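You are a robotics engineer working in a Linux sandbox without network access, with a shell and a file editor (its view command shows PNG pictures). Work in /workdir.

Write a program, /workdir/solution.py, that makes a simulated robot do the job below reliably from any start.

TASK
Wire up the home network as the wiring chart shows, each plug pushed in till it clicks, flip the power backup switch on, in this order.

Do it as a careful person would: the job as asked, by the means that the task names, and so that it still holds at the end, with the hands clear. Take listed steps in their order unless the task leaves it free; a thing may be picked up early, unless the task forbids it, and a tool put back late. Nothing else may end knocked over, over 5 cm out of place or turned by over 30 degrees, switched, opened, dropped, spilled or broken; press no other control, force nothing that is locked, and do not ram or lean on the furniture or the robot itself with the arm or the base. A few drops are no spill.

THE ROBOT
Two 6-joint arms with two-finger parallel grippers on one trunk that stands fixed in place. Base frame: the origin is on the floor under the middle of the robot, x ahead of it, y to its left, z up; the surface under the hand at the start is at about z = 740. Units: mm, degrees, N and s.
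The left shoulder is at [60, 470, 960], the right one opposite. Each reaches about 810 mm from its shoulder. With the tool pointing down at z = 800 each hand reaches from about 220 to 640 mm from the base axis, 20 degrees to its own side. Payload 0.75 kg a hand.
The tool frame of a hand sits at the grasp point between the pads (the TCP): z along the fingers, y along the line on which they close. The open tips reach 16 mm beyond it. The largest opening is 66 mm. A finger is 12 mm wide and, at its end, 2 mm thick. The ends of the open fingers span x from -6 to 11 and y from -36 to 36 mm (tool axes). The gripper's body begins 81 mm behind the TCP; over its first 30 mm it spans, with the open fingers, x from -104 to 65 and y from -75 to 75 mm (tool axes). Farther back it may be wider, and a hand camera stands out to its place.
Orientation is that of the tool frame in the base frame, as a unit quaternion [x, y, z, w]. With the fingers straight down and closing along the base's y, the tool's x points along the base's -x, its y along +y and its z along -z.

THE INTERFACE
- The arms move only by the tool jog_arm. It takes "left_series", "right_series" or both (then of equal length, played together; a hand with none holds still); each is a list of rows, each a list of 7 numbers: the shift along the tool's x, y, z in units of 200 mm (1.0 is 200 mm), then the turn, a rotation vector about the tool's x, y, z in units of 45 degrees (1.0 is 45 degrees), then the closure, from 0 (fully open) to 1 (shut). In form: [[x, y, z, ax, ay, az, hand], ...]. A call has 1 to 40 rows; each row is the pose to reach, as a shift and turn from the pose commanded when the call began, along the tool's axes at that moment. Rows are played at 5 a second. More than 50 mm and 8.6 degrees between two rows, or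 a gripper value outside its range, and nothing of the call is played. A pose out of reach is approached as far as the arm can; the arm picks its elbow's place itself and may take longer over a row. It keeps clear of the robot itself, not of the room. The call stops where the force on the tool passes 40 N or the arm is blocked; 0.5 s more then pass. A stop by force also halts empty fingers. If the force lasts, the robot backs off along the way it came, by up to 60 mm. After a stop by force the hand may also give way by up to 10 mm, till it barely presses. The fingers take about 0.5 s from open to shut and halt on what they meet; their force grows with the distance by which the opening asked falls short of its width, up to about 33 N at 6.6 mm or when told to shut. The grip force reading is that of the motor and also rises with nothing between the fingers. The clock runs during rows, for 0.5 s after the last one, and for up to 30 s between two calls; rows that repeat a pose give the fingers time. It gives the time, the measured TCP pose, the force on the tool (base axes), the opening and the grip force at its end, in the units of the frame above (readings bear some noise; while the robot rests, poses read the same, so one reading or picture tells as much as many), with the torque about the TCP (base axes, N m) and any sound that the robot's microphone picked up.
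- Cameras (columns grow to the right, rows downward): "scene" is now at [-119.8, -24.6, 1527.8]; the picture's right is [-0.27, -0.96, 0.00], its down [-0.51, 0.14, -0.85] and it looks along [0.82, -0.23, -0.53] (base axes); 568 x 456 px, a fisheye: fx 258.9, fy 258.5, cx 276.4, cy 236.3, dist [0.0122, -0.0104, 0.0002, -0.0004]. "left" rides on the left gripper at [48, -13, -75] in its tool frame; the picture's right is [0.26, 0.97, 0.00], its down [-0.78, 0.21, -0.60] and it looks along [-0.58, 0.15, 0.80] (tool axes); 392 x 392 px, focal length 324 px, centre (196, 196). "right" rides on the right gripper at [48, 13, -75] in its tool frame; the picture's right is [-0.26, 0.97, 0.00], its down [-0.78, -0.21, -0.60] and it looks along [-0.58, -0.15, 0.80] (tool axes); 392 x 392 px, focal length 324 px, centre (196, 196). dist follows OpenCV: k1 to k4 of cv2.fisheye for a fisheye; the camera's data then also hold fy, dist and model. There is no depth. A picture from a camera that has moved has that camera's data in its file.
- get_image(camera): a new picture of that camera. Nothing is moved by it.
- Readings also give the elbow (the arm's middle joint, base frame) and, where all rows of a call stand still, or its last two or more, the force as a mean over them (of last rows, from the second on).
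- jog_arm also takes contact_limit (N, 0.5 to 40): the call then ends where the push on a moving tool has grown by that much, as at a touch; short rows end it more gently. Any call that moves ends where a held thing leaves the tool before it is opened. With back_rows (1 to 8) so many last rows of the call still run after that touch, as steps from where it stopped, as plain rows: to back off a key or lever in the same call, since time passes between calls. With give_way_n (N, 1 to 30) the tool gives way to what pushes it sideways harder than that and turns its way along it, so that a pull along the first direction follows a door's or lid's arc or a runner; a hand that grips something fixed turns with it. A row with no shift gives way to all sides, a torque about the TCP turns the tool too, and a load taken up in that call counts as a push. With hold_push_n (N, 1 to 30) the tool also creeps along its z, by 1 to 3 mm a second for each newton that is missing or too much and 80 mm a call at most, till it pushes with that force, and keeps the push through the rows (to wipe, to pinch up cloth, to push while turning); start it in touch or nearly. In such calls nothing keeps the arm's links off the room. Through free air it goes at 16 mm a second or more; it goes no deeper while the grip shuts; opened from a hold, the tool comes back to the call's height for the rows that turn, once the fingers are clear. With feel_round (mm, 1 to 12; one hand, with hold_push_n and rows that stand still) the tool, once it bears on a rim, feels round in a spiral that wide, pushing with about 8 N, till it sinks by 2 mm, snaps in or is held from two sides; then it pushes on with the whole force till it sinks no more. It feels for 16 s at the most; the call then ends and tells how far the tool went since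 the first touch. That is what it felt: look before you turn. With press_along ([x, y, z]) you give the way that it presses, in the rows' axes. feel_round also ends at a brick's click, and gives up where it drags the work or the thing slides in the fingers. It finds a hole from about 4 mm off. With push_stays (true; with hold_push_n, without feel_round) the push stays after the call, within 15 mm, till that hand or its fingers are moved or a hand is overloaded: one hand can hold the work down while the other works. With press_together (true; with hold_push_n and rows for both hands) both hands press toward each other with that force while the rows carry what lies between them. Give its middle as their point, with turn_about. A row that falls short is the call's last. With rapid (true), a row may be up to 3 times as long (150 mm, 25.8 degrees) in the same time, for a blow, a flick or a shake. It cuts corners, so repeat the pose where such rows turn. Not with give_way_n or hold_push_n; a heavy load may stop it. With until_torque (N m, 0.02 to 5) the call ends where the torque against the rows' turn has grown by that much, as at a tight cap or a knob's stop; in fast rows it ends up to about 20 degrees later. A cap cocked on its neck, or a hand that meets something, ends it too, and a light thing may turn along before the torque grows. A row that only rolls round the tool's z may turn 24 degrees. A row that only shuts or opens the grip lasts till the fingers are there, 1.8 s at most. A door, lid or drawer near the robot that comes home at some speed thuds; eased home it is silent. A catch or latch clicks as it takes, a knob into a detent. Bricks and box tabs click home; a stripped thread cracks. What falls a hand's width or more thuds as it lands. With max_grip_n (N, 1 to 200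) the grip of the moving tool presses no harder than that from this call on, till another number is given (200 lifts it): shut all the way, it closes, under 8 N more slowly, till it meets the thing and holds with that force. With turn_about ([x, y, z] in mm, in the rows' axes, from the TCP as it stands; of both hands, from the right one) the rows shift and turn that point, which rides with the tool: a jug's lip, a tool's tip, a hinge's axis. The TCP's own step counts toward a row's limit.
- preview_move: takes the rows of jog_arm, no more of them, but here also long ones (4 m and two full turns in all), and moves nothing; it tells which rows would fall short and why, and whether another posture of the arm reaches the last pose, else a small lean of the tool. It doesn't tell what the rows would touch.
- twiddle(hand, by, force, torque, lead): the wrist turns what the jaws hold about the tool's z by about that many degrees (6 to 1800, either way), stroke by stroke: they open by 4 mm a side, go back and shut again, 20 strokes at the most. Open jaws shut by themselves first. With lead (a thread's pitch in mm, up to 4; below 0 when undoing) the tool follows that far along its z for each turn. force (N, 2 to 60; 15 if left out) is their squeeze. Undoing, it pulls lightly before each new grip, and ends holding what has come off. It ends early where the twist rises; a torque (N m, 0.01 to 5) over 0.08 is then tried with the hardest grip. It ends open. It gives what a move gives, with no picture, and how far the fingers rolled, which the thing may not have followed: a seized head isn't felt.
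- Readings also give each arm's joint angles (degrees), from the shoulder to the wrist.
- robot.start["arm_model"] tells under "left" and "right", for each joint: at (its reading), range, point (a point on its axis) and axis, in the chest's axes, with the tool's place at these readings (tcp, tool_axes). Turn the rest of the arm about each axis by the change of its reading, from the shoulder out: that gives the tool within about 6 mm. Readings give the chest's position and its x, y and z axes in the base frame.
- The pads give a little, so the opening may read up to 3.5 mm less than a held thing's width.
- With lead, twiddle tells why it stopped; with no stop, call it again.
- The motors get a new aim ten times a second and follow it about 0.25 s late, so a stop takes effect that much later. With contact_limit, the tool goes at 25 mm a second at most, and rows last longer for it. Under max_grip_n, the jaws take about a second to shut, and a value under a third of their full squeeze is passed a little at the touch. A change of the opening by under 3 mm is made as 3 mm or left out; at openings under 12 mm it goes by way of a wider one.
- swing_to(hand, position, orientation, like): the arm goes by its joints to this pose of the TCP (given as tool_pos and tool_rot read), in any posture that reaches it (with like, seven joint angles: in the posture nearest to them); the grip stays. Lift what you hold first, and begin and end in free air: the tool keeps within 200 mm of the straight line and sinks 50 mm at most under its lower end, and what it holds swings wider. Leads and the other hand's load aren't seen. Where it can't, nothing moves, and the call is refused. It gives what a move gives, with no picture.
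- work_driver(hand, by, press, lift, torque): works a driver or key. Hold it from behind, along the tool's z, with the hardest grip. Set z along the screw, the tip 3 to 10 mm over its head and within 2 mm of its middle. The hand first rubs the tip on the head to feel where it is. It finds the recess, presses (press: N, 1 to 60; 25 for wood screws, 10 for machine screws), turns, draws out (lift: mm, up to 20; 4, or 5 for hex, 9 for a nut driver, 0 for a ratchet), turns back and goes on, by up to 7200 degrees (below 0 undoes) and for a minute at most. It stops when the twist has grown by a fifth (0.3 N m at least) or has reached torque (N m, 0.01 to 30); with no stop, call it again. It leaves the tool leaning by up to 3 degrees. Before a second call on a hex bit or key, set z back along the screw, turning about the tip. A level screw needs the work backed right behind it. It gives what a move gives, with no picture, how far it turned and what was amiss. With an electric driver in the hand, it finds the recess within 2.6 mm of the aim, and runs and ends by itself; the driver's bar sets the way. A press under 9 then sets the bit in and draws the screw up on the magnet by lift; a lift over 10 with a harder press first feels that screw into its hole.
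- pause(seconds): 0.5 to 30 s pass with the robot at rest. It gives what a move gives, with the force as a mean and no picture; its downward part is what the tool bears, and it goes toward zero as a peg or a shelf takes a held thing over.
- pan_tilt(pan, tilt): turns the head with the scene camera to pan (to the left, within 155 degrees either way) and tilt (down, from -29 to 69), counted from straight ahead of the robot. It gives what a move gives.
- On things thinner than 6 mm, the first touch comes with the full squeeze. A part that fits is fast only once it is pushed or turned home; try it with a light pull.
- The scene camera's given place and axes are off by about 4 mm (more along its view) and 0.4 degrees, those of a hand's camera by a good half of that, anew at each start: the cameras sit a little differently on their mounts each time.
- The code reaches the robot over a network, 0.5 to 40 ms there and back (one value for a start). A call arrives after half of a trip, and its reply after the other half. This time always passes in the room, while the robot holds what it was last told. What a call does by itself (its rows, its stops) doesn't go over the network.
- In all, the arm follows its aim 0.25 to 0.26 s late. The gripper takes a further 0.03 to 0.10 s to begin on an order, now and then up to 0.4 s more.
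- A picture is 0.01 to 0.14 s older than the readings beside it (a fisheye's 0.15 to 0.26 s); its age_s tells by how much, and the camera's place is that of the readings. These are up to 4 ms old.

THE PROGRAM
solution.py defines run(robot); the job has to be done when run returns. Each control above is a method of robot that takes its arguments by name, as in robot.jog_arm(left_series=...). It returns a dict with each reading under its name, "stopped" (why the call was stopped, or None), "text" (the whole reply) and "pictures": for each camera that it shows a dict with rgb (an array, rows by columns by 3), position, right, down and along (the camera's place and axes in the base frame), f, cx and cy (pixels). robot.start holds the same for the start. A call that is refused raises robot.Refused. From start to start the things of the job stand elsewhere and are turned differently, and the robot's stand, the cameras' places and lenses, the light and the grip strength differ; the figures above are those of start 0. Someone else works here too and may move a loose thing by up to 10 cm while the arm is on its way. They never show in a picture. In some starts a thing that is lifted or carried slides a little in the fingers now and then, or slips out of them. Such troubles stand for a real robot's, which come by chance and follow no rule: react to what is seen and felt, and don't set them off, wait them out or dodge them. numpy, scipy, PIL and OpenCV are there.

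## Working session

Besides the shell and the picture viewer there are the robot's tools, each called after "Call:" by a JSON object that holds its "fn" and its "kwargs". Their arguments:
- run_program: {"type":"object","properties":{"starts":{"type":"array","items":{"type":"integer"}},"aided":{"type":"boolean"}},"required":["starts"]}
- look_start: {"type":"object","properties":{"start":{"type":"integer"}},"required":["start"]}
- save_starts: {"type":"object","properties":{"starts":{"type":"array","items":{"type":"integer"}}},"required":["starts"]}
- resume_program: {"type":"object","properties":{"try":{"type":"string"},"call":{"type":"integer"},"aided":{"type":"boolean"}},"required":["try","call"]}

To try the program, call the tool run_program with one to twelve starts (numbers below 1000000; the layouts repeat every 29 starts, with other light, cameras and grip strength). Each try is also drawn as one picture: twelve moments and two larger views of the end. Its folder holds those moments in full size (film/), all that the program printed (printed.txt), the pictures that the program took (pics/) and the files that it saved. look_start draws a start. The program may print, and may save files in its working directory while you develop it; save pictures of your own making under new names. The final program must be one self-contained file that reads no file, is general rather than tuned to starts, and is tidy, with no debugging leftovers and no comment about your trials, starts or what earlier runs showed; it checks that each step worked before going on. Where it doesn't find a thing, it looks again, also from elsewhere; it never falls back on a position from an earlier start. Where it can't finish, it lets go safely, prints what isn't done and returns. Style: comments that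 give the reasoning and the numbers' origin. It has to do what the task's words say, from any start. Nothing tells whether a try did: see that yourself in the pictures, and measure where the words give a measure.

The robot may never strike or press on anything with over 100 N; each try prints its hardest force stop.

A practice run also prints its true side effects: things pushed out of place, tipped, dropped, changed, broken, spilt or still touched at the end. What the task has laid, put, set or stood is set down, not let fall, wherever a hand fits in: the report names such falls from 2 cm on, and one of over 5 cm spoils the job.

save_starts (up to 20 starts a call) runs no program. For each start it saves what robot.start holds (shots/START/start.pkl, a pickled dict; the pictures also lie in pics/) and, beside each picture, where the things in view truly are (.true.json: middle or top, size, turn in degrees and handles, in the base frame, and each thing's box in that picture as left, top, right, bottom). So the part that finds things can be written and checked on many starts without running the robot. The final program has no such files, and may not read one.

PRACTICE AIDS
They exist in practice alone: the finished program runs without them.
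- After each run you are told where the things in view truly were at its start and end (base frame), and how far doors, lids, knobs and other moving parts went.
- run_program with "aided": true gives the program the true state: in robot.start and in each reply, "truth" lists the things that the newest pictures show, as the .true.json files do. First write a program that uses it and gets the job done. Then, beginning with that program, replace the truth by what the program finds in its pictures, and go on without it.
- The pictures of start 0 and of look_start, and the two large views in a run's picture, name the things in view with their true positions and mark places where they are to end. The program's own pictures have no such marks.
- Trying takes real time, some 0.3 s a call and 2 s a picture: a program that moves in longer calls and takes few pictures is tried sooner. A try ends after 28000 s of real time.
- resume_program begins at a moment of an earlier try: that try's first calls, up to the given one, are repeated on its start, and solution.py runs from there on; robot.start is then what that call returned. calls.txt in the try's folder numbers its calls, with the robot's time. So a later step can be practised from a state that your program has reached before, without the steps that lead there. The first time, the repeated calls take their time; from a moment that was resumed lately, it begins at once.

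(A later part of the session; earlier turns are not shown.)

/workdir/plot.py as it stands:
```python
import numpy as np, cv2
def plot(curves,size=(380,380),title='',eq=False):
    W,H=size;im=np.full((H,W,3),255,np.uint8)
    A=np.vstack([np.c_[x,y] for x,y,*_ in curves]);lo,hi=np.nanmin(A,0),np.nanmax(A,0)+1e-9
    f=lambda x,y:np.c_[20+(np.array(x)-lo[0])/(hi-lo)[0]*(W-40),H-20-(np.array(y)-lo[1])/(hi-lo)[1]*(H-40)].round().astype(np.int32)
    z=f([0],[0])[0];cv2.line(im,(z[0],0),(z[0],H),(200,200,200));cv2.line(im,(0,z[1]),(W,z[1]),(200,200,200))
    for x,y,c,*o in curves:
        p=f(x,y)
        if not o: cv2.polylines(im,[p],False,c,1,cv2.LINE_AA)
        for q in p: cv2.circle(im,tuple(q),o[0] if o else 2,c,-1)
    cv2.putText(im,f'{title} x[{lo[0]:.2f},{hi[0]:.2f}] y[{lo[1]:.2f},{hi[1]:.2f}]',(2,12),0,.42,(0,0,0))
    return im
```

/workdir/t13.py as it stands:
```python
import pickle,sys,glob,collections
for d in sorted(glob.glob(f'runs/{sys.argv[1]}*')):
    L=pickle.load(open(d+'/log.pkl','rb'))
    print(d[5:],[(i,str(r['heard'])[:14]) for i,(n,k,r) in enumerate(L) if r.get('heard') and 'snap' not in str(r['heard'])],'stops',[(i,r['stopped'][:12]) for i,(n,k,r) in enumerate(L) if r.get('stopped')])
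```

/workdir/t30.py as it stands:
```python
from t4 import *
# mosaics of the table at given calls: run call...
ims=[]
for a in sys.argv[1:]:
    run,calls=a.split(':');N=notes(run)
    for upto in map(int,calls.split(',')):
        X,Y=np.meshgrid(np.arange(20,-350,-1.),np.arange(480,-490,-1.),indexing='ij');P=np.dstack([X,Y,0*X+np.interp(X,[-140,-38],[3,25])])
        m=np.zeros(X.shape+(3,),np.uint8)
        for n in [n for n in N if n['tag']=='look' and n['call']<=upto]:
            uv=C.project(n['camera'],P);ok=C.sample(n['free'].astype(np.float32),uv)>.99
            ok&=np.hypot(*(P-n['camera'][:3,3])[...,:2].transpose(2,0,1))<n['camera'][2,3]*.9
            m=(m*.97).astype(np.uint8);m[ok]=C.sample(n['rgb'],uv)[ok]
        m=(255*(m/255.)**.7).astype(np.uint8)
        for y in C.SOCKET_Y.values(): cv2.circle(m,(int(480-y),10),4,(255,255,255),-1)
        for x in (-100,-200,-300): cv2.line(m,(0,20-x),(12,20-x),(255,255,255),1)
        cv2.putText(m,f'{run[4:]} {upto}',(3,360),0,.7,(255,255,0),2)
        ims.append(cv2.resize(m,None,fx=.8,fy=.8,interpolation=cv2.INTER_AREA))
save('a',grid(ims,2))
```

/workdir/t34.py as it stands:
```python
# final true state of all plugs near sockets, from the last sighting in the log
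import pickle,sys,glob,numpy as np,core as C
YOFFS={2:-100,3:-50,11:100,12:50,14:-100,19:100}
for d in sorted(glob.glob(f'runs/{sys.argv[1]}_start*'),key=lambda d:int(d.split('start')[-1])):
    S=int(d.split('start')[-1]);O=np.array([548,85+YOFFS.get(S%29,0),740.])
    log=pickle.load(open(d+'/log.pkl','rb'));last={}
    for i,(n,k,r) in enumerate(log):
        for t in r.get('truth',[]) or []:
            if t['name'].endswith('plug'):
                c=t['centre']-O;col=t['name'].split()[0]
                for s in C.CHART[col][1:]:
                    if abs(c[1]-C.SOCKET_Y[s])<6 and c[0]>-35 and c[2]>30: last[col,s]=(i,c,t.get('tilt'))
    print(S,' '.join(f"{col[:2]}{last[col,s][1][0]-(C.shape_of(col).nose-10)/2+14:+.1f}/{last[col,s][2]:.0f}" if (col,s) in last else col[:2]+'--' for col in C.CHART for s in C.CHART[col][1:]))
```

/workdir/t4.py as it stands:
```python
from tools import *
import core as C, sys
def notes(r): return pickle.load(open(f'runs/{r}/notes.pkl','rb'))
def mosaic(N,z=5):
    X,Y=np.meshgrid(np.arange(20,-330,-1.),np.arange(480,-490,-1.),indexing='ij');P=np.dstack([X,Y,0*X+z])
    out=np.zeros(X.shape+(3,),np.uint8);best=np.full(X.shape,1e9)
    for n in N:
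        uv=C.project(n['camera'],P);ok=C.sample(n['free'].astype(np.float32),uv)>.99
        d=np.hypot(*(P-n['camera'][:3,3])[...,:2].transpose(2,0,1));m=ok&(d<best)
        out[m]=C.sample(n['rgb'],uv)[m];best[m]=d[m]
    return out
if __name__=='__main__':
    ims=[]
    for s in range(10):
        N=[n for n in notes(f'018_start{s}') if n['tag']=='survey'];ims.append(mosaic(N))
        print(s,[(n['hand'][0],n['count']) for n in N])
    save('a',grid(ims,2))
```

Call:
{"fn": "run_program", "kwargs": {"starts": [19,0,1,4,5,6,7,8,10,12,13,15], "aided": true}}

```text
start 19: the program ran to its end; ended at 1520 s after 1021 calls; force stops 0; side effects: none; picture: runs/034_start19/film.png
truly, at the start (base frame, mm): yellow network lead middle [354.0, 322.0, 743.0]; yellow network plug middle [489.0, 319.0, 746.0], turned -105.0 degrees; yellow network plug middle [473.0, 259.0, 746.0], turned -105.0 degrees; orange power lead middle [370.0, 131.0, 743.0]; orange power plug middle [465.0, 161.0, 746.0], turned -54.0 degrees; black power lead middle [429.0, 503.0, 743.0]; black power plug middle [508.0, 564.0, 746.0], turned -70.0 degrees; black power plug middle [529.0, 505.0, 746.0], turned -70.0 degrees; blue network lead middle [367.0, -15.0, 743.0]; blue network plug middle [476.0, 2.0, 746.0], turned -98.0 degrees; blue network plug middle [468.0, -60.0, 746.0], turned -98.0 degrees; purple usb lead middle [278.0, -166.0, 743.0]; purple usb plug middle [377.0, -121.0, 745.0], turned -82.0 degrees; purple usb plug middle [386.0, -183.0, 745.0], turned -82.0 degrees; green audio lead middle [291.0, 68.0, 744.0]; green audio plug middle [389.0, 139.0, 746.0], turned -68.0 degrees
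truly, at the end (base frame, mm): yellow network lead middle [431.0, 366.0, 761.0]; orange power lead middle [443.0, 403.0, 764.0]; orange power plug middle [534.0, 370.0, 780.0], turned -90.0 degrees; black power lead middle [442.0, 287.0, 764.0]; blue network lead middle [431.0, 109.0, 768.0]; purple usb lead middle [434.0, -52.0, 762.0]; green audio lead middle [427.0, -122.0, 760.0]; power backup switch middle [606.0, 345.0, 811.0], turned to 10.9 degrees (shut -11.0, open 11.0); memory module middle [400.0, -515.0, 769.0], turned -90.0 degrees; memory module middle [444.0, -515.0, 769.0], turned -90.0 degrees; network card middle [484.0, -512.0, 778.0], turned -90.0 degrees; graphics card middle [540.0, -514.0, 782.0], turned -90.0 degrees; slotted foam holder middle [518.0, -515.0, 754.0], turned -90.0 degrees; disk drive middle [588.0, -515.0, 786.0], turned -90.0 degrees; disk drive middle [634.0, -515.0, 786.0], turned -90.0 degrees; blue tape gun middle [412.0, 714.0, 769.0], turned 10.0 degrees
truly, parts that move: power backup switch turns from -11 (shut) to 11 (open) degrees: -11 at the start, -11 to 10.9 on the way, 10.9 at the end
All leads are plugged in and the switch is on.

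start 0: the program ran to its end; ended at 1329 s after 913 calls; force stops 0; side effects: none; picture: runs/034_start0/film.png
truly, at the start (base frame, mm): yellow network lead middle [392.0, 312.0, 743.0]; yellow network plug middle [526.0, 315.0, 746.0], turned -99.0 degrees; yellow network plug middle [515.0, 254.0, 746.0], turned -102.0 degrees; orange power lead middle [365.0, 107.0, 743.0]; orange power plug middle [456.0, 146.0, 746.0], turned -84.0 degrees; orange power plug middle [462.0, 85.0, 746.0], turned -84.0 degrees; black power lead middle [297.0, 338.0, 745.0]; black power plug middle [392.0, 361.0, 746.0], turned -91.0 degrees; black power plug middle [387.0, 338.0, 750.0], turned -71.0 degrees; blue network lead middle [290.0, -149.0, 743.0]; blue network plug middle [398.0, -131.0, 746.0], turned -97.0 degrees; blue network plug middle [391.0, -192.0, 746.0], turned -97.0 degrees; purple usb lead middle [396.0, -240.0, 743.0]; purple usb plug middle [505.0, -246.0, 745.0], turned -111.0 degrees; green audio lead middle [390.0, -56.0, 743.0]; green audio plug middle [507.0, -28.0, 745.0], turned -91.0 degrees
truly, at the end (base frame, mm): yellow network lead middle [427.0, 247.0, 759.0]; orange power lead middle [442.0, 305.0, 765.0]; orange power plug middle [534.0, 270.0, 780.0], turned -90.0 degrees; black power lead middle [441.0, 185.0, 765.0]; blue network lead middle [433.0, 9.0, 761.0]; purple usb lead middle [434.0, -154.0, 761.0]; green audio lead middle [429.0, -213.0, 770.0]; green audio plug middle [536.0, -307.0, 780.0], turned -90.0 degrees; power backup switch middle [606.0, 245.0, 811.0], turned to 11.0 degrees (shut -11.0, open 11.0); memory module middle [400.0, -615.0, 769.0], turned -90.0 degrees; memory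 module middle [444.0, -615.0, 769.0], turned -90.0 degrees; network card middle [484.0, -612.0, 778.0], turned -90.0 degrees; blue tape gun middle [412.0, 614.0, 769.0], turned 10.0 degrees; graphics card middle [540.0, -614.0, 782.0], turned -90.0 degrees; slotted foam holder middle [518.0, -615.0, 754.0], turned -90.0 degrees; disk drive middle [588.0, -615.0, 786.0], turned -90.0 degrees
truly, parts that move: power backup switch turns from -11 (shut) to 11 (open) degrees: -11 at the start, -11 to 11 on the way, 11 at the end
All leads are plugged in and the switch is on.

start 1: the program ran to its end; ended at 1345 s after 931 calls; force stops 1, the hardest at 40 N; side effects: none; picture: runs/034_start1/film.png
truly, at the start (base frame, mm): yellow network lead middle [300.0, 190.0, 743.0]; yellow network plug middle [422.0, 249.0, 746.0], turned -78.0 degrees; yellow network plug middle [435.0, 188.0, 746.0], turned -78.0 degrees; orange power lead middle [364.0, 115.0, 743.0]; orange power plug middle [456.0, 150.0, 746.0], turned -87.0 degrees; orange power plug middle [459.0, 88.0, 746.0], turned -87.0 degrees; black power lead middle [386.0, 343.0, 743.0]; black power plug middle [469.0, 396.0, 746.0], turned -76.0 degrees; black power plug middle [484.0, 336.0, 746.0], turned -76.0 degrees; blue network lead middle [330.0, -161.0, 743.0]; blue network plug middle [441.0, -163.0, 746.0], turned -107.0 degrees; blue network plug middle [422.0, -222.0, 746.0], turned -107.0 degrees; purple usb lead middle [392.0, -340.0, 743.0]; purple usb plug middle [475.0, -270.0, 745.0], turned -66.0 degrees; purple usb plug middle [500.0, -327.0, 745.0], turned -66.0 degrees; green audio lead middle [304.0, -13.0, 743.0]
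truly, at the end (base frame, mm): yellow network lead middle [427.0, 249.0, 758.0]; orange power lead middle [475.0, 344.0, 765.0]; orange power plug middle [533.0, 271.0, 779.0], turned -92.0 degrees; black power lead middle [500.0, 260.0, 783.0]; blue network lead middle [433.0, 9.0, 761.0]; purple usb lead middle [434.0, -152.0, 761.0]; green audio lead middle [427.0, -222.0, 761.0]; power backup switch middle [606.0, 245.0, 811.0], turned to 10.9 degrees (shut -11.0, open 11.0); memory module middle [400.0, -615.0, 769.0], turned -90.0 degrees; memory module middle [444.0, -615.0, 769.0], turned -90.0 degrees; blue tape gun middle [412.0, 614.0, 769.0], turned 10.0 degrees; network card middle [484.0, -612.0, 778.0], turned -90.0 degrees; graphics card middle [540.0, -614.0, 782.0], turned -90.0 degrees; slotted foam holder middle [518.0, -615.0, 754.0], turned -90.0 degrees; disk drive middle [588.0, -615.0, 786.0], turned -90.0 degrees; disk drive middle [634.0, -615.0, 786.0], turned -90.0 degrees
truly, parts that move: power backup switch turns from -11 (shut) to 11 (open) degrees: -11 at the start, -11 to 10.9 on the way, 10.9 at the end
All leads are plugged in and the switch is on.

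start 4: the program ran to its end; ended at 1237 s after 866 calls; force stops 0; side effects: none; picture: runs/034_start4/film.png
truly, at the start (base frame, mm): yellow network lead middle [364.0, 279.0, 743.0]; yellow network plug middle [499.0, 272.0, 746.0], turned -107.0 degrees; yellow network plug middle [481.0, 212.0, 746.0], turned -107.0 degrees; orange power lead middle [345.0, 115.0, 743.0]; orange power plug middle [443.0, 132.0, 746.0], turned -98.0 degrees; orange power plug middle [434.0, 70.0, 746.0], turned -98.0 degrees; black power lead middle [339.0, 360.0, 743.0]; black power plug middle [438.0, 369.0, 746.0], turned -103.0 degrees; black power plug middle [424.0, 309.0, 746.0], turned -103.0 degrees; blue network lead middle [276.0, -151.0, 743.0]; blue network plug middle [385.0, -137.0, 746.0], turned -99.0 degrees; blue network plug middle [375.0, -199.0, 746.0], turned -99.0 degrees; purple usb lead middle [324.0, -280.0, 743.0]; purple usb plug middle [427.0, -246.0, 745.0], turned -88.0 degrees; purple usb plug middle [429.0, -308.0, 745.0], turned -88.0 degrees; green audio lead middle [328.0, -17.0, 743.0]
truly, at the end (base frame, mm): yellow network lead middle [424.0, 252.0, 760.0]; orange power lead middle [441.0, 305.0, 767.0]; orange power plug middle [534.0, 270.0, 780.0], turned -90.0 degrees; black power lead middle [441.0, 187.0, 767.0]; blue network lead middle [433.0, 8.0, 761.0]; purple usb lead middle [434.0, -153.0, 762.0]; green audio lead middle [430.0, -212.0, 767.0]; green audio plug middle [536.0, -307.0, 780.0], turned -90.0 degrees; power backup switch middle [606.0, 245.0, 811.0], turned to 11.0 degrees (shut -11.0, open 11.0); memory module middle [400.0, -615.0, 769.0], turned -90.0 degrees; memory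 module middle [444.0, -615.0, 769.0], turned -90.0 degrees; blue tape gun middle [412.0, 614.0, 769.0], turned 10.0 degrees; network card middle [484.0, -612.0, 778.0], turned -90.0 degrees; graphics card middle [540.0, -614.0, 782.0], turned -90.0 degrees; slotted foam holder middle [518.0, -615.0, 754.0], turned -90.0 degrees; disk drive middle [588.0, -615.0, 786.0], turned -90.0 degrees
truly, parts that move: power backup switch turns from -11 (shut) to 11 (open) degrees: -11 at the start, -11 to 11 on the way, 11 at the end
All leads are plugged in and the switch is on.

start 5: the program ran to its end; ended at 1206 s after 844 calls; force stops 0; side effects: none; picture: runs/034_start5/film.png
truly, at the start (base frame, mm): yellow network lead middle [353.0, 287.0, 743.0]; yellow network plug middle [478.0, 337.0, 746.0], turned -81.0 degrees; yellow network plug middle [487.0, 276.0, 746.0], turned -82.0 degrees; orange power lead middle [368.0, 43.0, 743.0]; orange power plug middle [450.0, 99.0, 746.0], turned -74.0 degrees; orange power plug middle [467.0, 39.0, 746.0], turned -74.0 degrees; black power lead middle [285.0, 312.0, 744.0]; black power plug middle [369.0, 364.0, 746.0], turned -76.0 degrees; black power plug middle [384.0, 303.0, 746.0], turned -77.0 degrees; blue network lead middle [303.0, -78.0, 743.0]; blue network plug middle [406.0, -118.0, 746.0], turned -127.0 degrees; blue network plug middle [368.0, -167.0, 746.0], turned -127.0 degrees; purple usb lead middle [394.0, -274.0, 743.0]; purple usb plug middle [502.0, -282.0, 745.0], turned -110.0 degrees; green audio lead middle [389.0, -77.0, 748.0]; green audio plug middle [499.0, -29.0, 745.0], turned -82.0 degrees
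truly, at the end (base frame, mm): yellow network lead middle [426.0, 249.0, 758.0]; orange power lead middle [442.0, 305.0, 766.0]; orange power plug middle [534.0, 270.0, 780.0], turned -90.0 degrees; black power lead middle [441.0, 185.0, 765.0]; blue network lead middle [433.0, 8.0, 761.0]; purple usb lead middle [434.0, -151.0, 764.0]; green audio lead middle [427.0, -221.0, 762.0]; green audio plug middle [536.0, -307.0, 780.0], turned -90.0 degrees; power backup switch middle [606.0, 245.0, 811.0], turned to 10.9 degrees (shut -11.0, open 11.0); memory module middle [400.0, -615.0, 769.0], turned -90.0 degrees; blue tape gun middle [412.0, 614.0, 769.0], turned 10.0 degrees; memory module middle [444.0, -615.0, 769.0], turned -90.0 degrees; network card middle [484.0, -612.0, 778.0], turned -90.0 degrees; graphics card middle [540.0, -614.0, 782.0], turned -90.0 degrees; slotted foam holder middle [518.0, -615.0, 754.0], turned -90.0 degrees; disk drive middle [588.0, -615.0, 786.0], turned -90.0 degrees
truly, parts that move: power backup switch turns from -11 (shut) to 11 (open) degrees: -11 at the start, -11 to 10.9 on the way, 10.9 at the end
All leads are plugged in and the switch is on.

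start 6: the program ran to its end; ended at 1201 s after 830 calls; force stops 0; side effects: none; picture: runs/034_start6/film.png
truly, at the start (base frame, mm): yellow network lead middle [324.0, 202.0, 743.0]; yellow network plug middle [441.0, 268.0, 746.0], turned -74.0 degrees; yellow network plug middle [458.0, 208.0, 746.0], turned -74.0 degrees; orange power lead middle [431.0, 59.0, 743.0]; orange power plug middle [495.0, 134.0, 746.0], turned -58.0 degrees; orange power plug middle [528.0, 81.0, 746.0], turned -58.0 degrees; black power lead middle [405.0, 384.0, 743.0]; black power plug middle [503.0, 402.0, 746.0], turned -61.0 degrees; blue network lead middle [282.0, -44.0, 743.0]; blue network plug middle [392.0, -25.0, 746.0], turned -97.0 degrees; blue network plug middle [382.0, -90.0, 749.0], turned -98.0 degrees; purple usb lead middle [306.0, -293.0, 743.0]; purple usb plug middle [413.0, -276.0, 745.0], turned -98.0 degrees; purple usb plug middle [405.0, -338.0, 745.0], turned -98.0 degrees; green audio lead middle [393.0, -136.0, 743.0]; green audio plug middle [485.0, -58.0, 745.0], turned -64.0 degrees
truly, at the end (base frame, mm): yellow network lead middle [426.0, 249.0, 759.0]; orange power lead middle [442.0, 305.0, 765.0]; orange power plug middle [534.0, 270.0, 780.0], turned -90.0 degrees; black power lead middle [441.0, 186.0, 765.0]; blue network lead middle [433.0, 8.0, 761.0]; purple usb lead middle [433.0, -152.0, 761.0]; green audio lead middle [427.0, -221.0, 761.0]; power backup switch middle [606.0, 245.0, 811.0], turned to 10.9 degrees (shut -11.0, open 11.0); memory module middle [400.0, -615.0, 769.0], turned -90.0 degrees; memory module middle [444.0, -615.0, 769.0], turned -90.0 degrees; blue tape gun middle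 [412.0, 614.0, 769.0], turned 10.0 degrees; network card middle [484.0, -612.0, 778.0], turned -90.0 degrees; graphics card middle [540.0, -614.0, 782.0], turned -90.0 degrees; slotted foam holder middle [518.0, -615.0, 754.0], turned -90.0 degrees; disk drive middle [588.0, -615.0, 786.0], turned -90.0 degrees; disk drive middle [634.0, -615.0, 786.0], turned -90.0 degrees
truly, parts that move: power backup switch turns from -11 (shut) to 11 (open) degrees: -11 at the start, -11 to 10.9 on the way, 10.9 at the end
All leads are plugged in and the switch is on.

start 7: the program ran to its end; ended at 1780 s after 1191 calls; force stops 1, the hardest at 40 N; side effects: none; picture: runs/034_start7/film.png
truly, at the start (base frame, mm): yellow network lead middle [376.0, 317.0, 743.0]; yellow network plug middle [503.0, 276.0, 746.0], turned -120.0 degrees; yellow network plug middle [472.0, 222.0, 746.0], turned -119.0 degrees; orange power lead middle [323.0, 87.0, 745.0]; orange power plug middle [413.0, 126.0, 746.0], turned -86.0 degrees; orange power plug middle [419.0, 63.0, 746.0], turned -85.0 degrees; black power lead middle [300.0, 279.0, 744.0]; black power plug middle [383.0, 333.0, 746.0], turned -82.0 degrees; black power plug middle [402.0, 241.0, 746.0], turned -95.0 degrees; blue network lead middle [413.0, -137.0, 743.0]; blue network plug middle [520.0, -111.0, 746.0], turned -93.0 degrees; blue network plug middle [517.0, -173.0, 746.0], turned -92.0 degrees; purple usb lead middle [256.0, -278.0, 743.0]; purple usb plug middle [361.0, -251.0, 745.0], turned -92.0 degrees; purple usb plug middle [358.0, -313.0, 745.0], turned -92.0 degrees; green audio lead middle [362.0, 32.0, 743.0]
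truly, at the end (base frame, mm): yellow network lead middle [425.0, 248.0, 761.0]; orange power lead middle [441.0, 306.0, 766.0]; orange power plug middle [534.0, 270.0, 780.0], turned -90.0 degrees; black power lead middle [488.0, 236.0, 766.0]; blue network lead middle [433.0, 9.0, 762.0]; purple usb lead middle [434.0, -152.0, 761.0]; green audio lead middle [428.0, -220.0, 759.0]; green audio plug middle [536.0, -307.0, 780.0], turned -90.0 degrees; power backup switch middle [606.0, 245.0, 811.0], turned to 11.0 degrees (shut -11.0, open 11.0); memory module middle [400.0, -615.0, 769.0], turned -90.0 degrees; memory module middle [444.0, -615.0, 769.0], turned -90.0 degrees; blue tape gun middle [412.0, 614.0, 769.0], turned 10.0 degrees; network card middle [484.0, -612.0, 778.0], turned -90.0 degrees; graphics card middle [540.0, -614.0, 782.0], turned -90.0 degrees; slotted foam holder middle [518.0, -615.0, 754.0], turned -90.0 degrees; disk drive middle [588.0, -615.0, 786.0], turned -90.0 degrees
truly, parts that move: power backup switch turns from -11 (shut) to 11 (open) degrees: -11 at the start, -11 to 11 on the way, 11 at the end
black plug: the plug would not go in
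All leads are plugged in and the switch is on.

start 8: the program ran to its end; ended at 1317 s after 900 calls; force stops 0; side effects: none; picture: runs/034_start8/film.png
truly, at the start (base frame, mm): yellow network lead middle [346.0, 201.0, 743.0]; yellow network plug middle [476.0, 234.0, 746.0], turned -89.0 degrees; yellow network plug middle [477.0, 172.0, 746.0], turned -89.0 degrees; orange power lead middle [373.0, 56.0, 743.0]; orange power plug middle [463.0, 96.0, 746.0], turned -83.0 degrees; orange power plug middle [470.0, 35.0, 746.0], turned -83.0 degrees; black power lead middle [335.0, 399.0, 743.0]; black power plug middle [431.0, 425.0, 746.0], turned -93.0 degrees; black power plug middle [428.0, 363.0, 746.0], turned -93.0 degrees; blue network lead middle [301.0, -115.0, 743.0]; blue network plug middle [411.0, -105.0, 746.0], turned -101.0 degrees; blue network plug middle [399.0, -166.0, 746.0], turned -101.0 degrees; purple usb lead middle [315.0, -260.0, 743.0]; purple usb plug middle [424.0, -259.0, 745.0], turned -106.0 degrees; purple usb plug middle [407.0, -318.0, 745.0], turned -106.0 degrees; green audio lead middle [395.0, -74.0, 743.0]
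truly, at the end (base frame, mm): yellow network lead middle [433.0, 256.0, 754.0]; orange power lead middle [442.0, 305.0, 765.0]; orange power plug middle [533.0, 341.0, 779.0], turned -90.0 degrees; orange power plug middle [534.0, 270.0, 780.0], turned -90.0 degrees; black power lead middle [441.0, 185.0, 764.0]; blue network lead middle [433.0, 9.0, 761.0]; purple usb lead middle [433.0, -149.0, 762.0]; green audio lead middle [435.0, -198.0, 760.0]; green audio plug middle [536.0, -307.0, 780.0], turned -90.0 degrees; power backup switch middle [606.0, 245.0, 811.0], turned to -11.0 degrees (shut -11.0, open 11.0); memory module middle [400.0, -615.0, 769.0], turned -90.0 degrees; blue tape gun middle [412.0, 614.0, 769.0], turned 10.0 degrees; memory module middle [444.0, -615.0, 769.0], turned -90.0 degrees; network card middle [484.0, -612.0, 778.0], turned -90.0 degrees; graphics card middle [540.0, -614.0, 782.0], turned -90.0 degrees; slotted foam holder middle [518.0, -615.0, 754.0], turned -90.0 degrees
truly, parts that move: power backup switch turns from -11 (shut) to 11 (open) degrees: -11 at the start, -11 to -11 on the way, -11 at the end
Not done: yellow lead to modem LAN, power backup switch

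start 10: the program ran to its end; ended at 1403 s after 928 calls; force stops 0; side effects: none; picture: runs/034_start10/film.png
truly, at the start (base frame, mm): yellow network lead middle [391.0, 148.0, 743.0]; yellow network plug middle [526.0, 162.0, 746.0], turned -98.0 degrees; yellow network plug middle [516.0, 100.0, 746.0], turned -96.0 degrees; orange power lead middle [333.0, 93.0, 745.0]; orange power plug middle [407.0, 163.0, 746.0], turned -65.0 degrees; orange power plug middle [434.0, 89.0, 746.0], turned -72.0 degrees; black power lead middle [395.0, 416.0, 743.0]; black power plug middle [476.0, 358.0, 746.0], turned -107.0 degrees; blue network lead middle [349.0, -155.0, 743.0]; blue network plug middle [459.0, -162.0, 746.0], turned -110.0 degrees; blue network plug middle [438.0, -219.0, 746.0], turned -109.0 degrees; purple usb lead middle [418.0, -266.0, 743.0]; purple usb plug middle [523.0, -240.0, 745.0], turned -92.0 degrees; green audio lead middle [390.0, -16.0, 743.0]; green audio plug middle [511.0, -19.0, 745.0], turned -106.0 degrees; green audio plug middle [494.0, -78.0, 745.0], turned -106.0 degrees
truly, at the end (base frame, mm): yellow network lead middle [427.0, 251.0, 757.0]; orange power lead middle [442.0, 308.0, 761.0]; orange power plug middle [533.0, 270.0, 779.0], turned -90.0 degrees; black power lead middle [441.0, 186.0, 766.0]; blue network lead middle [433.0, 9.0, 761.0]; purple usb lead middle [434.0, -152.0, 761.0]; green audio lead middle [482.0, -204.0, 771.0]; green audio plug middle [536.0, -307.0, 780.0], turned -90.0 degrees; power backup switch middle [606.0, 245.0, 811.0], turned to 11.0 degrees (shut -11.0, open 11.0); memory module middle [400.0, -615.0, 769.0], turned -90.0 degrees; blue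 tape gun middle [412.0, 614.0, 769.0], turned 10.0 degrees; memory module middle [444.0, -615.0, 769.0], turned -90.0 degrees; network card middle [484.0, -612.0, 778.0], turned -90.0 degrees; graphics card middle [540.0, -614.0, 782.0], turned -90.0 degrees; slotted foam holder middle [518.0, -615.0, 754.0], turned -90.0 degrees; disk drive middle [588.0, -615.0, 786.0], turned -90.0 degrees
truly, parts that move: power backup switch turns from -11 (shut) to 11 (open) degrees: -11 at the start, -11 to 11 on the way, 11 at the end
black plug: the plug has shifted in the fingers
All leads are plugged in and the switch is on.

start 12: the program ran to its end; ended at 1525 s after 1052 calls; force stops 0; side effects: none; picture: runs/034_start12/film.png
truly, at the start (base frame, mm): yellow network lead middle [387.0, 196.0, 743.0]; yellow network plug middle [517.0, 229.0, 746.0], turned -88.0 degrees; orange power lead middle [327.0, 141.0, 745.0]; orange power plug middle [403.0, 204.0, 746.0], turned -68.0 degrees; orange power plug middle [427.0, 141.0, 746.0], turned -73.0 degrees; black power lead middle [376.0, 424.0, 743.0]; black power plug middle [473.0, 446.0, 746.0], turned -95.0 degrees; black power plug middle [467.0, 385.0, 746.0], turned -95.0 degrees; blue network lead middle [293.0, -59.0, 743.0]; blue network plug middle [403.0, -68.0, 746.0], turned -111.0 degrees; blue network plug middle [381.0, -126.0, 746.0], turned -111.0 degrees; purple usb lead middle [372.0, -267.0, 743.0]; purple usb plug middle [458.0, -202.0, 745.0], turned -69.0 degrees; purple usb plug middle [480.0, -260.0, 745.0], turned -69.0 degrees; green audio lead middle [349.0, 26.0, 743.0]; green audio plug middle [460.0, 74.0, 745.0], turned -81.0 degrees
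truly, at the end (base frame, mm): yellow network lead middle [425.0, 300.0, 762.0]; orange power lead middle [485.0, 327.0, 768.0]; orange power plug middle [533.0, 320.0, 781.0], turned 90.0 degrees; black power lead middle [439.0, 238.0, 770.0]; blue network lead middle [433.0, 59.0, 761.0]; purple usb lead middle [434.0, -100.0, 761.0]; green audio lead middle [429.0, -170.0, 775.0]; power backup switch middle [606.0, 295.0, 811.0], turned to 11.0 degrees (shut -11.0, open 11.0); memory module middle [400.0, -565.0, 769.0], turned -90.0 degrees; memory module middle [444.0, -565.0, 769.0], turned -90.0 degrees; network card middle [484.0, -562.0, 778.0], turned -90.0 degrees; graphics card middle [540.0, -564.0, 782.0], turned -90.0 degrees; blue tape gun middle [412.0, 664.0, 769.0], turned 10.0 degrees; slotted foam holder middle [518.0, -565.0, 754.0], turned -90.0 degrees; disk drive middle [588.0, -565.0, 786.0], turned -90.0 degrees; disk drive middle [634.0, -565.0, 786.0], turned -90.0 degrees
truly, parts that move: power backup switch turns from -11 (shut) to 11 (open) degrees: -11 at the start, -11 to 11 on the way, 11 at the end
All leads are plugged in and the switch is on.

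start 13: the program ran to its end; ended at 1287 s after 882 calls; force stops 1, the hardest at 40 N; side effects: none; picture: runs/034_start13/film.png
truly, at the start (base frame, mm): yellow network lead middle [316.0, 243.0, 744.0]; yellow network plug middle [439.0, 300.0, 746.0], turned -80.0 degrees; yellow network plug middle [449.0, 238.0, 746.0], turned -78.0 degrees; orange power lead middle [337.0, 165.0, 744.0]; orange power plug middle [433.0, 148.0, 746.0], turned -115.0 degrees; orange power plug middle [410.0, 103.0, 746.0], turned -111.0 degrees; black power lead middle [358.0, 418.0, 743.0]; black power plug middle [457.0, 414.0, 746.0], turned -111.0 degrees; black power plug middle [435.0, 356.0, 746.0], turned -111.0 degrees; blue network lead middle [370.0, -135.0, 743.0]; blue network plug middle [478.0, -109.0, 746.0], turned -93.0 degrees; blue network plug middle [474.0, -171.0, 746.0], turned -93.0 degrees; purple usb lead middle [341.0, -252.0, 743.0]; purple usb plug middle [450.0, -252.0, 745.0], turned -107.0 degrees; purple usb plug middle [432.0, -312.0, 745.0], turned -107.0 degrees; green audio lead middle [278.0, -8.0, 743.0]
truly, at the end (base frame, mm): yellow network lead middle [427.0, 244.0, 759.0]; orange power lead middle [450.0, 324.0, 775.0]; orange power plug middle [534.0, 270.0, 780.0], turned 90.0 degrees; black power lead middle [441.0, 186.0, 764.0]; blue network lead middle [433.0, 9.0, 761.0]; purple usb lead middle [434.0, -153.0, 761.0]; green audio lead middle [427.0, -221.0, 761.0]; green audio plug middle [536.0, -307.0, 780.0], turned -90.0 degrees; power backup switch middle [606.0, 245.0, 811.0], turned to 11.0 degrees (shut -11.0, open 11.0); memory module middle [400.0, -615.0, 769.0], turned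 -90.0 degrees; memory module middle [444.0, -615.0, 769.0], turned -90.0 degrees; network card middle [484.0, -612.0, 778.0], turned -90.0 degrees; blue tape gun middle [412.0, 614.0, 769.0], turned 10.0 degrees; graphics card middle [540.0, -614.0, 782.0], turned -90.0 degrees; slotted foam holder middle [518.0, -615.0, 754.0], turned -90.0 degrees; disk drive middle [588.0, -615.0, 786.0], turned -90.0 degrees
truly, parts that move: power backup switch turns from -11 (shut) to 11 (open) degrees: -11 at the start, -11 to 11 on the way, 11 at the end
All leads are plugged in and the switch is on.

start 15: the program ran to its end; ended at 1332 s after 896 calls; force stops 0; side effects: none; picture: runs/034_start15/film.png
truly, at the start (base frame, mm): yellow network lead middle [319.0, 229.0, 743.0]; yellow network plug middle [453.0, 240.0, 746.0], turned -98.0 degrees; yellow network plug middle [444.0, 179.0, 746.0], turned -98.0 degrees; orange power lead middle [340.0, 124.0, 745.0]; orange power plug middle [438.0, 110.0, 746.0], turned -115.0 degrees; orange power plug middle [411.0, 54.0, 746.0], turned -116.0 degrees; black power lead middle [367.0, 329.0, 743.0]; black power plug middle [456.0, 372.0, 746.0], turned -83.0 degrees; black power plug middle [464.0, 310.0, 746.0], turned -83.0 degrees; blue network lead middle [305.0, -191.0, 744.0]; blue network plug middle [384.0, -108.0, 746.0], turned -56.0 degrees; blue network plug middle [405.0, -163.0, 746.0], turned -54.0 degrees; purple usb lead middle [325.0, -264.0, 743.0]; purple usb plug middle [427.0, -229.0, 745.0], turned -88.0 degrees; purple usb plug middle [431.0, -288.0, 745.0], turned -86.0 degrees; green audio lead middle [391.0, 74.0, 743.0]
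truly, at the end (base frame, mm): yellow network lead middle [428.0, 248.0, 757.0]; orange power lead middle [442.0, 306.0, 765.0]; orange power plug middle [534.0, 270.0, 780.0], turned -90.0 degrees; black power lead middle [443.0, 184.0, 761.0]; blue network lead middle [433.0, 9.0, 760.0]; purple usb lead middle [434.0, -153.0, 761.0]; green audio lead middle [427.0, -222.0, 760.0]; green audio plug middle [536.0, -307.0, 780.0], turned -90.0 degrees; power backup switch middle [606.0, 245.0, 811.0], turned to 11.0 degrees (shut -11.0, open 11.0); memory module middle [400.0, -615.0, 769.0], turned -90.0 degrees; memory module middle [444.0, -615.0, 769.0], turned -90.0 degrees; blue tape gun middle [412.0, 614.0, 769.0], turned 10.0 degrees; network card middle [484.0, -612.0, 778.0], turned -90.0 degrees; graphics card middle [540.0, -614.0, 782.0], turned -90.0 degrees; slotted foam holder middle [518.0, -615.0, 754.0], turned -90.0 degrees; disk drive middle [588.0, -615.0, 786.0], turned -90.0 degrees
truly, parts that move: power backup switch turns from -11 (shut) to 11 (open) degrees: -11 at the start, -11 to 11 on the way, 11 at the end
All leads are plugged in and the switch is on.
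```

```bash
cd /workdir && python tr.py 034 | grep -v "SWITCH False\|SWITCH True" | sed 's/CHECK \(pop\)\?.* \([0-9]*\)$/CHECK \1 \2/' | cut -c1-200; python t34.py 034; python t13.py 034 | cut -c1-300
```

```text
034_start0 [912] H 12 m 2 b 0
   [403] blue [-152 -216] yaw -7 x0.0 right p26 None room [14 14] cov 0 end 1 [-7 1 -2] lay [-160 -144] -2
   [759] green [-230 -150] yaw 94 x0.0 right p22 -219 room [14 14] cov 0 end 2 [93 0 -11] H H
   [882] CHECK  12
   [897] CHECK pop 12
034_start1 [930] H 12 m 2 b 1
   [436] blue [-109 -248] yaw -18 x0.0 right p26 None room [14 14] cov 0 end 1 [-18 2 -1] lay [-170 -48] 56
   [533] SWEEP blue 0 n=5
   [545] blue [-136 -230] yaw -67 x0.0 right p30 -131 room [14 14] cov 0 end 2 [-67 4 -3] s m H
   [914] CHECK  12
034_start4 [865] H 12 m 2 b 0
   [415] blue [-164 -222] yaw -9 x0.0 right p26 None room [14 14] cov 0 end 1 [-9 1 -1] lay [-160 -176] -14
   [847] CHECK  12
034_start5 [843] H 12 m 1 b 1
   [470] DRAG green from call 441 right off [(-235, -168, 105), (-252, -171, 105), (-247, -51, 69)] -> [(-90, -169, -28), (-74, -107, -31)]
   [826] CHECK  12
034_start6 [829] H 12 m 2 b 0
   [292] orange [-20 -4] yaw 31 x0.0 left p34 185 room [14 14] cov 0 end 1 [32 -3 3] lay LIFT (-243, 325, -70, 0) (-130, 146, -60, 0) [-200 375] m m H
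   [814] CHECK  12
034_start7 [1190] H 12 m 3 b 1
   [188] black [-146 155] yaw 53 x0.7 left p22 66 room [3 14] cov 0 end 1 [53 -2 4] lay LIFT (-243, 281, -70, 0) (-130, 27, -60, 0) [-200 256] m b m s s !plug would not go in lay [-130 8] -63
   [518] DRAG orange from call 488 left [(-280, 1, -79), (-322, -4, -80), (-324, 77, -109)] -> [(-176, 61, -18), (-204, -13, -20)]
   [630] blue [-29 -196] yaw -3 x0.0 right p26 None room [14 14] cov 0 end 1 [-3 1 -2] lay [-130 -24] 47
   [881] green [-89 -91] yaw -29 x0.5 left p26 None room [14 14] cov 0 end 1 [-28 2 12] lay LIFT (-243, -21, -70, 0) (-138, -262, -60, -20) [-200 -46] lay [-250 -240] -87
   [923] green [-283 35] yaw 143 x0.0 left p26 None room [14 14] cov 0 end 1 [143 0 -1] lay LIFT (-243, -21, -70, 0) (-127, -231, -30, -40) [-200 -46] lay [-220 -232] -73
   [1042] green [-233 -150] yaw 101 x0.0 right p22 -219 room [14 14] cov 0 end 2 [100 3 -11] H H
   [1161] CHECK  12
   [1173] CHECK pop 12
034_start8 [899] H 12 m 2 b 1
   [384] DRAG tugs orange from call 365 [(-34, 164, -47)] [[-84, 215], [-153, 278]] -> [(-51, 230, -8)]
   [394] CHECK pop 4
   [394] SWEEP yellow 0 n=8
   [398] DRAG tugs yellow from call 399 [(-4, 343, 47)] None -> [(-4, 343, 47)]
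   [398] SWEEP yellow -40 n=8
   [402] DRAG tugs yellow from call 403 [(-3, 344, 47)] None -> [(-3, 344, 47)]
   [402] SWEEP yellow 40 n=8
   [406] DRAG tugs yellow from call 407 [(-4, 343, 47)] None -> [(-4, 343, 47)]
   [406] SWEEP yellow 0 n=8
   [410] DRAG tugs yellow from call 411 [(-2, 344, 47)] None -> [(-2, 344, 47)]
   [410] SWEEP yellow -40 n=8
   [414] DRAG tugs yellow from call 415 [(-3, 344, 47)] None -> [(-3, 344, 47)]
   [414] SWEEP yellow 40 n=8
   [470] blue [-139 -190] yaw -12 x0.0 right p26 None room [2 14] cov 0 end 1 [-11 0 -2] lay [-160 -72] 30
   [899] CHECK  11
034_start10 [927] H 12 m 1 b 0
   [251] black [-226 -91] yaw -101 x0.0 left p22 66 room [1 14] cov 0 end 2 [-99 7 12] !plug has shifted in the fing lay [-80 -40] -44
   [452] blue [-91 -247] yaw -20 x0.0 right p26 None room [14 14] cov 0 end 1 [-21 2 -2] lay [-130 -88] -1
   [705] green [-35 -105] yaw -30 x0.5 left p34 None room [14 14] cov 0 end 1 [-29 3 4] lay LIFT (-243, -12, -70, 0) (-138, -253, -60, -20) [-200 -37] lay [-230 -256] -77
   [906] CHECK  12
034_start12 [1051] H 12 m 5 b 2
   [662] green [-90 -61] yaw 9 x0.5 left p26 None room [14 14] cov 0 end 1 [9 0 2] lay LIFT (-243, -55, -70, 0) (-138, -296, -60, -20) [-200 -80] lay [-260 -296] -89
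   [704] green [-284 -17] yaw 140 x0.0 left p26 None room [14 14] cov 0 end 1 [140 1 -1] lay LIFT (-243, -55, -70, 0) (-138, -296, -60, -20) [-200 -80] lay [-230 -288] -77
   [745] green [-246 8] yaw 99 x0.0 right p26 -392.5 room [14 14] cov 0 end 1 [99 -1 -2] lay LIFT (-205, -178, 0, -20) (-130, -432, -60, 0) [-200 -202] m m H
   [845] green [-269 -182] yaw 137 x0.0 right p22 -219 room [14 14] cov 0 end 2 [137 -1 11] b m m m m b H
   [1034] CHECK  12
034_start13 [881] H 12 m 2 b 0
   [435] blue [-71 -195] yaw -3 x0.0 right p26 None room [14 14] cov 0 end 1 [-3 2 -2] lay [-110 -72] 21
   [732] DRAG green from call 707 right [(-326, -129, -19), (-326, -129, -19), (-278, -455, 48)] -> [(-230, -289, 77), (-301, -269, 81)]
   [864] CHECK  12
034_start15 [895] H 12 m 1 b 0
   [415] blue [-166 -193] yaw 34 x0.0 right p26 None room [14 14] cov 0 end 1 [34 3 -3] lay [-160 -128] 7
   [689] green [-51 -65] yaw -12 x0.0 left p26 None room [14 14] cov 0 end 1 [-12 1 -2] lay LIFT (-243, -21, -70, 0) (-138, -262, -60, -20) [-200 -46] lay [-220 -224] -93
   [874] CHECK  12
034_start19 [1020] H 13 m 1 b 1
   [373] SWEEP orange 0 n=7
   [419] DRAG tugs orange from call 400 [(-23, 193, -30)] [[-86, 226], [-172, 263]] -> [(-63, 253, 9)]
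   [429] CHECK pop 4
   [429] SWEEP yellow 0 n=8
   [434] yellow [-13 336] yaw 42 x0.0 left p43 None room [14 14] cov 0 end 2 [42 -2 3] lay [-130 392] 87
   [736] purple [-147 -364] yaw -71 x0.0 right p22 -300 room [14 14] cov 0 end 2 [-71 0 -3] m m H
   [826] green [-136 -102] yaw -16 x0.0 left p26 None room [14 3] cov 0 end 1 [-16 1 1] lay LIFT (-243, -119, -70, 0) (-138, -360, -60, -20) [-200 -144] lay [-180 -312] -68
   [1004] CHECK  12
0 ye-0.5/90 ye-0.5/90 bl+0.0/92 bl+0.0/90 or+0.0/91 or+0.0/90 bl-0.5/90 bl-0.5/91 pu-0.5/92 pu-0.5/91 gr+0.0/92 gr+0.0/90
1 ye-0.5/91 ye-0.5/90 bl-3.0/89 bl-1.0/90 or-1.0/88 or-1.0/92 bl-0.5/91 bl-0.5/91 pu-0.5/91 pu-0.5/91 gr+0.0/90 gr+0.0/91
4 ye-1.5/89 ye-0.5/90 bl+0.0/90 bl-1.0/93 or+0.0/89 or+0.0/91 bl-0.5/91 bl-0.5/91 pu-0.5/91 pu-0.5/90 gr+0.0/92 gr+0.0/91
5 ye-0.5/91 ye-0.5/91 bl+0.0/91 bl+0.0/91 or+0.0/90 or+0.0/90 bl-0.5/91 bl-0.5/92 pu-0.5/89 pu-0.5/90 gr+0.0/91 gr+0.0/91
6 ye-0.5/91 ye-0.5/91 bl-1.0/92 bl+0.0/91 or-1.0/91 or+0.0/90 bl-0.5/90 bl-0.5/91 pu-1.5/94 pu-0.5/91 gr+0.0/91 gr+0.0/91
7 ye-1.5/90 ye-0.5/91 bl-1.0/93 bl-1.0/93 or+0.0/91 or+0.0/91 bl+0.5/90 bl-0.5/90 pu-0.5/91 pu-0.5/91 gr+0.0/91 gr+0.0/91
8 ye-1.5/87 ye-0.5/90 bl-1.0/92 bl+0.0/90 or-1.0/92 or+0.0/90 bl-0.5/91 bl-0.5/91 pu-2.5/89 pu-0.5/92 gr+0.0/91 gr+0.0/90
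10 ye-0.5/90 ye-0.5/91 bl-1.0/89 bl+0.0/89 or-1.0/92 or-1.0/93 bl-0.5/91 bl-0.5/90 pu+0.5/91 pu-0.5/93 gr+0.0/91 gr+0.0/91
12 ye-0.5/89 ye-0.5/90 bl-2.0/88 bl-1.0/87 or-1.0/92 or-1.0/87 bl-0.5/90 bl-0.5/91 pu-0.5/91 pu-0.5/91 gr+0.0/90 gr+0.0/90
13 ye-0.5/89 ye-0.5/90 bl-1.0/92 bl+0.0/91 or+0.0/90 or+0.0/90 bl-0.5/91 bl-0.5/91 pu-0.5/92 pu+0.5/91 gr+0.0/90 gr+0.0/91
15 ye-0.5/90 ye-0.5/90 bl+0.0/92 bl+0.0/90 or+0.0/91 or+0.0/91 bl-0.5/91 bl-0.5/92 pu-0.5/91 pu-0.5/91 gr+0.0/91 gr+0.0/91
19 ye-0.5/91 ye-0.5/90 bl+0.0/90 bl-1.0/92 or+0.0/90 or+0.0/91 bl-0.5/88 bl-1.5/88 pu-0.5/91 pu-0.5/91 gr+0.0/91 gr+0.0/91
034_start0 [(841, 'pop'), (908, 'click')] stops []
034_start1 [(926, 'click')] stops [(592, 'stopped in r')]
034_start10 [(923, 'click')] stops []
034_start12 [(1047, 'click')] stops []
034_start13 [(877, 'click')] stops [(340, 'stopped in r')]
034_start15 [(891, 'click')] stops []
034_start19 [(415, 'pop'), (1016, 'click')] stops []
034_start4 [(861, 'click')] stops []
034_start5 [(839, 'click')] stops []
034_start6 [(825, 'click')] stops []
034_start7 [(1120, 'pop'), (1186, 'click')] stops [(351, 'stopped in r')]
034_start8 [(381, 'pop')] stops []
```

```bash
cd /workdir && for s in 8 19 1 12 7; do python tr.py 034_start$s -a | grep "black\|orange\|_start" | head -6 | cut -c1-190; done; python - <<'E'
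from t6 import *
for s,a,b in ((8,290,395),(19,300,430),(1,170,380),(12,170,380)):
    print(s,[(n['call'],n['tag'][:4]) for n in notes(f'034_start{s}') if a<n['call']<b and n['tag']=='look'])
E
```

```text
034_start8 [899] H 12 m 2 b 1
   [193] black [-116 341] yaw -3 x0.3 left p14 135 room [14 14] cov 0 end 1 [-3 1 1] lay LIFT (-220, -105, 0, -40) (-130, 174, 60, 0) [-200 -55] H
   [250] black [-233 -68] yaw -98 x0.0 left p22 66 room [1 14] cov 0 end 2 [-97 6 13] H
   [302] orange [-78 -51] yaw 7 x0.0 left p22 185 room [14 14] cov 0 end 1 [7 1 0] lay LIFT (-243, 325, -70, 0) (-130, 146, -60, 0) [-200 375] H
   [384] DRAG tugs orange from call 365 [(-34, 164, -47)] [[-84, 215], [-153, 278]] -> [(-51, 230, -8)]
   [419] orange [-51 230] yaw -8 x0.0 left p22 256 room [14 14] cov 0 end 2 [-8 1 3] H
034_start19 [1020] H 13 m 1 b 1
   [189] black [-40 379] yaw 20 x0.8 left p22 135 room [14 14] cov 0 end 1 [20 1 2] lay LIFT (-205, -155, 0, -20) (-130, 174, 60, 0) [-200 -55] H
   [246] black [-210 -78] yaw -107 x0.0 left p22 66 room [1 0] cov 0 end 2 [-105 8 10] H
   [297] orange [-83 -24] yaw 36 x0.0 left p22 185 room [14 14] cov 0 end 1 [37 1 0] lay LIFT (-243, 325, -70, 0) (-130, 146, -60, 0) [-200 375] b H
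   [373] SWEEP orange 0 n=7
   [419] DRAG tugs orange from call 400 [(-23, 193, -30)] [[-86, 226], [-172, 263]] -> [(-63, 253, 9)]
034_start1 [930] H 12 m 2 b 1
   [214] black [-62 252] yaw 15 x0.7 left p22 66 room [14 14] cov 0 end 1 [15 1 4] lay LIFT (-243, 281, -70, 0) (-130, 27, -60, 0) [-200 256] H
   [272] black [-166 247] yaw 71 x0.0 left p22 135 room [14 13] cov 0 end 2 [71 -1 6] H
   [323] orange [-90 3] yaw -2 x0.0 left p22 185 room [14 14] cov 0 end 1 [-2 1 2] lay LIFT (-243, 325, -70, 0) (-130, 146, -60, 0) [-200 375] H
   [383] orange [-95 120] yaw -95 x0.0 left p23 256 room [2 2] cov 2 end 2 [-95 -1 1] H
034_start12 [1051] H 12 m 5 b 2
   [187] black [-80 250] yaw -5 x0.7 left p22 66 room [14 14] cov 0 end 1 [-5 1 3] lay LIFT (-243, 281, -70, 0) (-130, 27, -60, 0) [-200 256] H
   [245] black [-145 270] yaw 63 x0.0 left p22 135 room [14 7] cov 0 end 2 [63 -1 6] H
   [299] orange [-114 104] yaw -26 x0.8 left p22 256 room [14 0] cov 0 end 1 [-25 3 4] lay LIFT (-243, 41, 70, 0) (-130, 295, 60, 0) [-200 66] H
   [357] orange [-302 144] yaw -167 x0.0 left p26 185 room [14 14] cov 0 end 2 [-167 -3 -1] m H
034_start7 [1190] H 12 m 3 b 1
   [188] black [-146 155] yaw 53 x0.7 left p22 66 room [3 14] cov 0 end 1 [53 -2 4] lay LIFT (-243, 281, -70, 0) (-130, 27, -60, 0) [-200 256] m b m s s !plug would not go in lay [-130 8] -6
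   [377] black [-109 37] yaw 19 x0.7 left p22 66 room [5 14] cov 0 end 1 [18 -17 27] lay LIFT (-243, 281, -70, 0) (-130, 27, -60, 0) [-200 256] H
   [440] black [-205 218] yaw 173 x0.0 left p22 135 room [14 14] cov 0 end 2 [173 2 14] H
   [518] DRAG orange from call 488 left [(-280, 1, -79), (-322, -4, -80), (-324, 77, -109)] -> [(-176, 61, -18), (-204, -13, -20)]
   [521] orange [-176 61] yaw -19 x0.8 left p22 256 room [14 14] cov 0 end 1 [-18 1 2] lay LIFT (-243, 41, 70, 0) (-130, 295, 60, 0) [-200 66] H
8 [(302, 'look'), (358, 'look'), (360, 'look'), (362, 'look'), (364, 'look'), (384, 'look')]
19 [(367, 'look'), (369, 'look'), (371, 'look'), (373, 'look'), (375, 'look'), (377, 'look'), (379, 'look'), (381, 'look'), (383, 'look'), (385, 'look'), (387, 'look'), (389, 'look'), (391, 'look'), (393, 'look'), (396, 'look'), (399, 'look'), (419, 'look')]
1 [(214, 'look'), (269, 'look'), (272, 'look'), (323, 'look'), (378, 'look')]
12 [(187, 'look'), (242, 'look'), (245, 'look'), (296, 'look'), (299, 'look'), (354, 'look'), (357, 'look')]
```

```bash
cd /workdir && python t30.py 034_start8:302,364,398 034_start19:399 034_start1:272,383 034_start12:245,357
```

```text
(no output)
```

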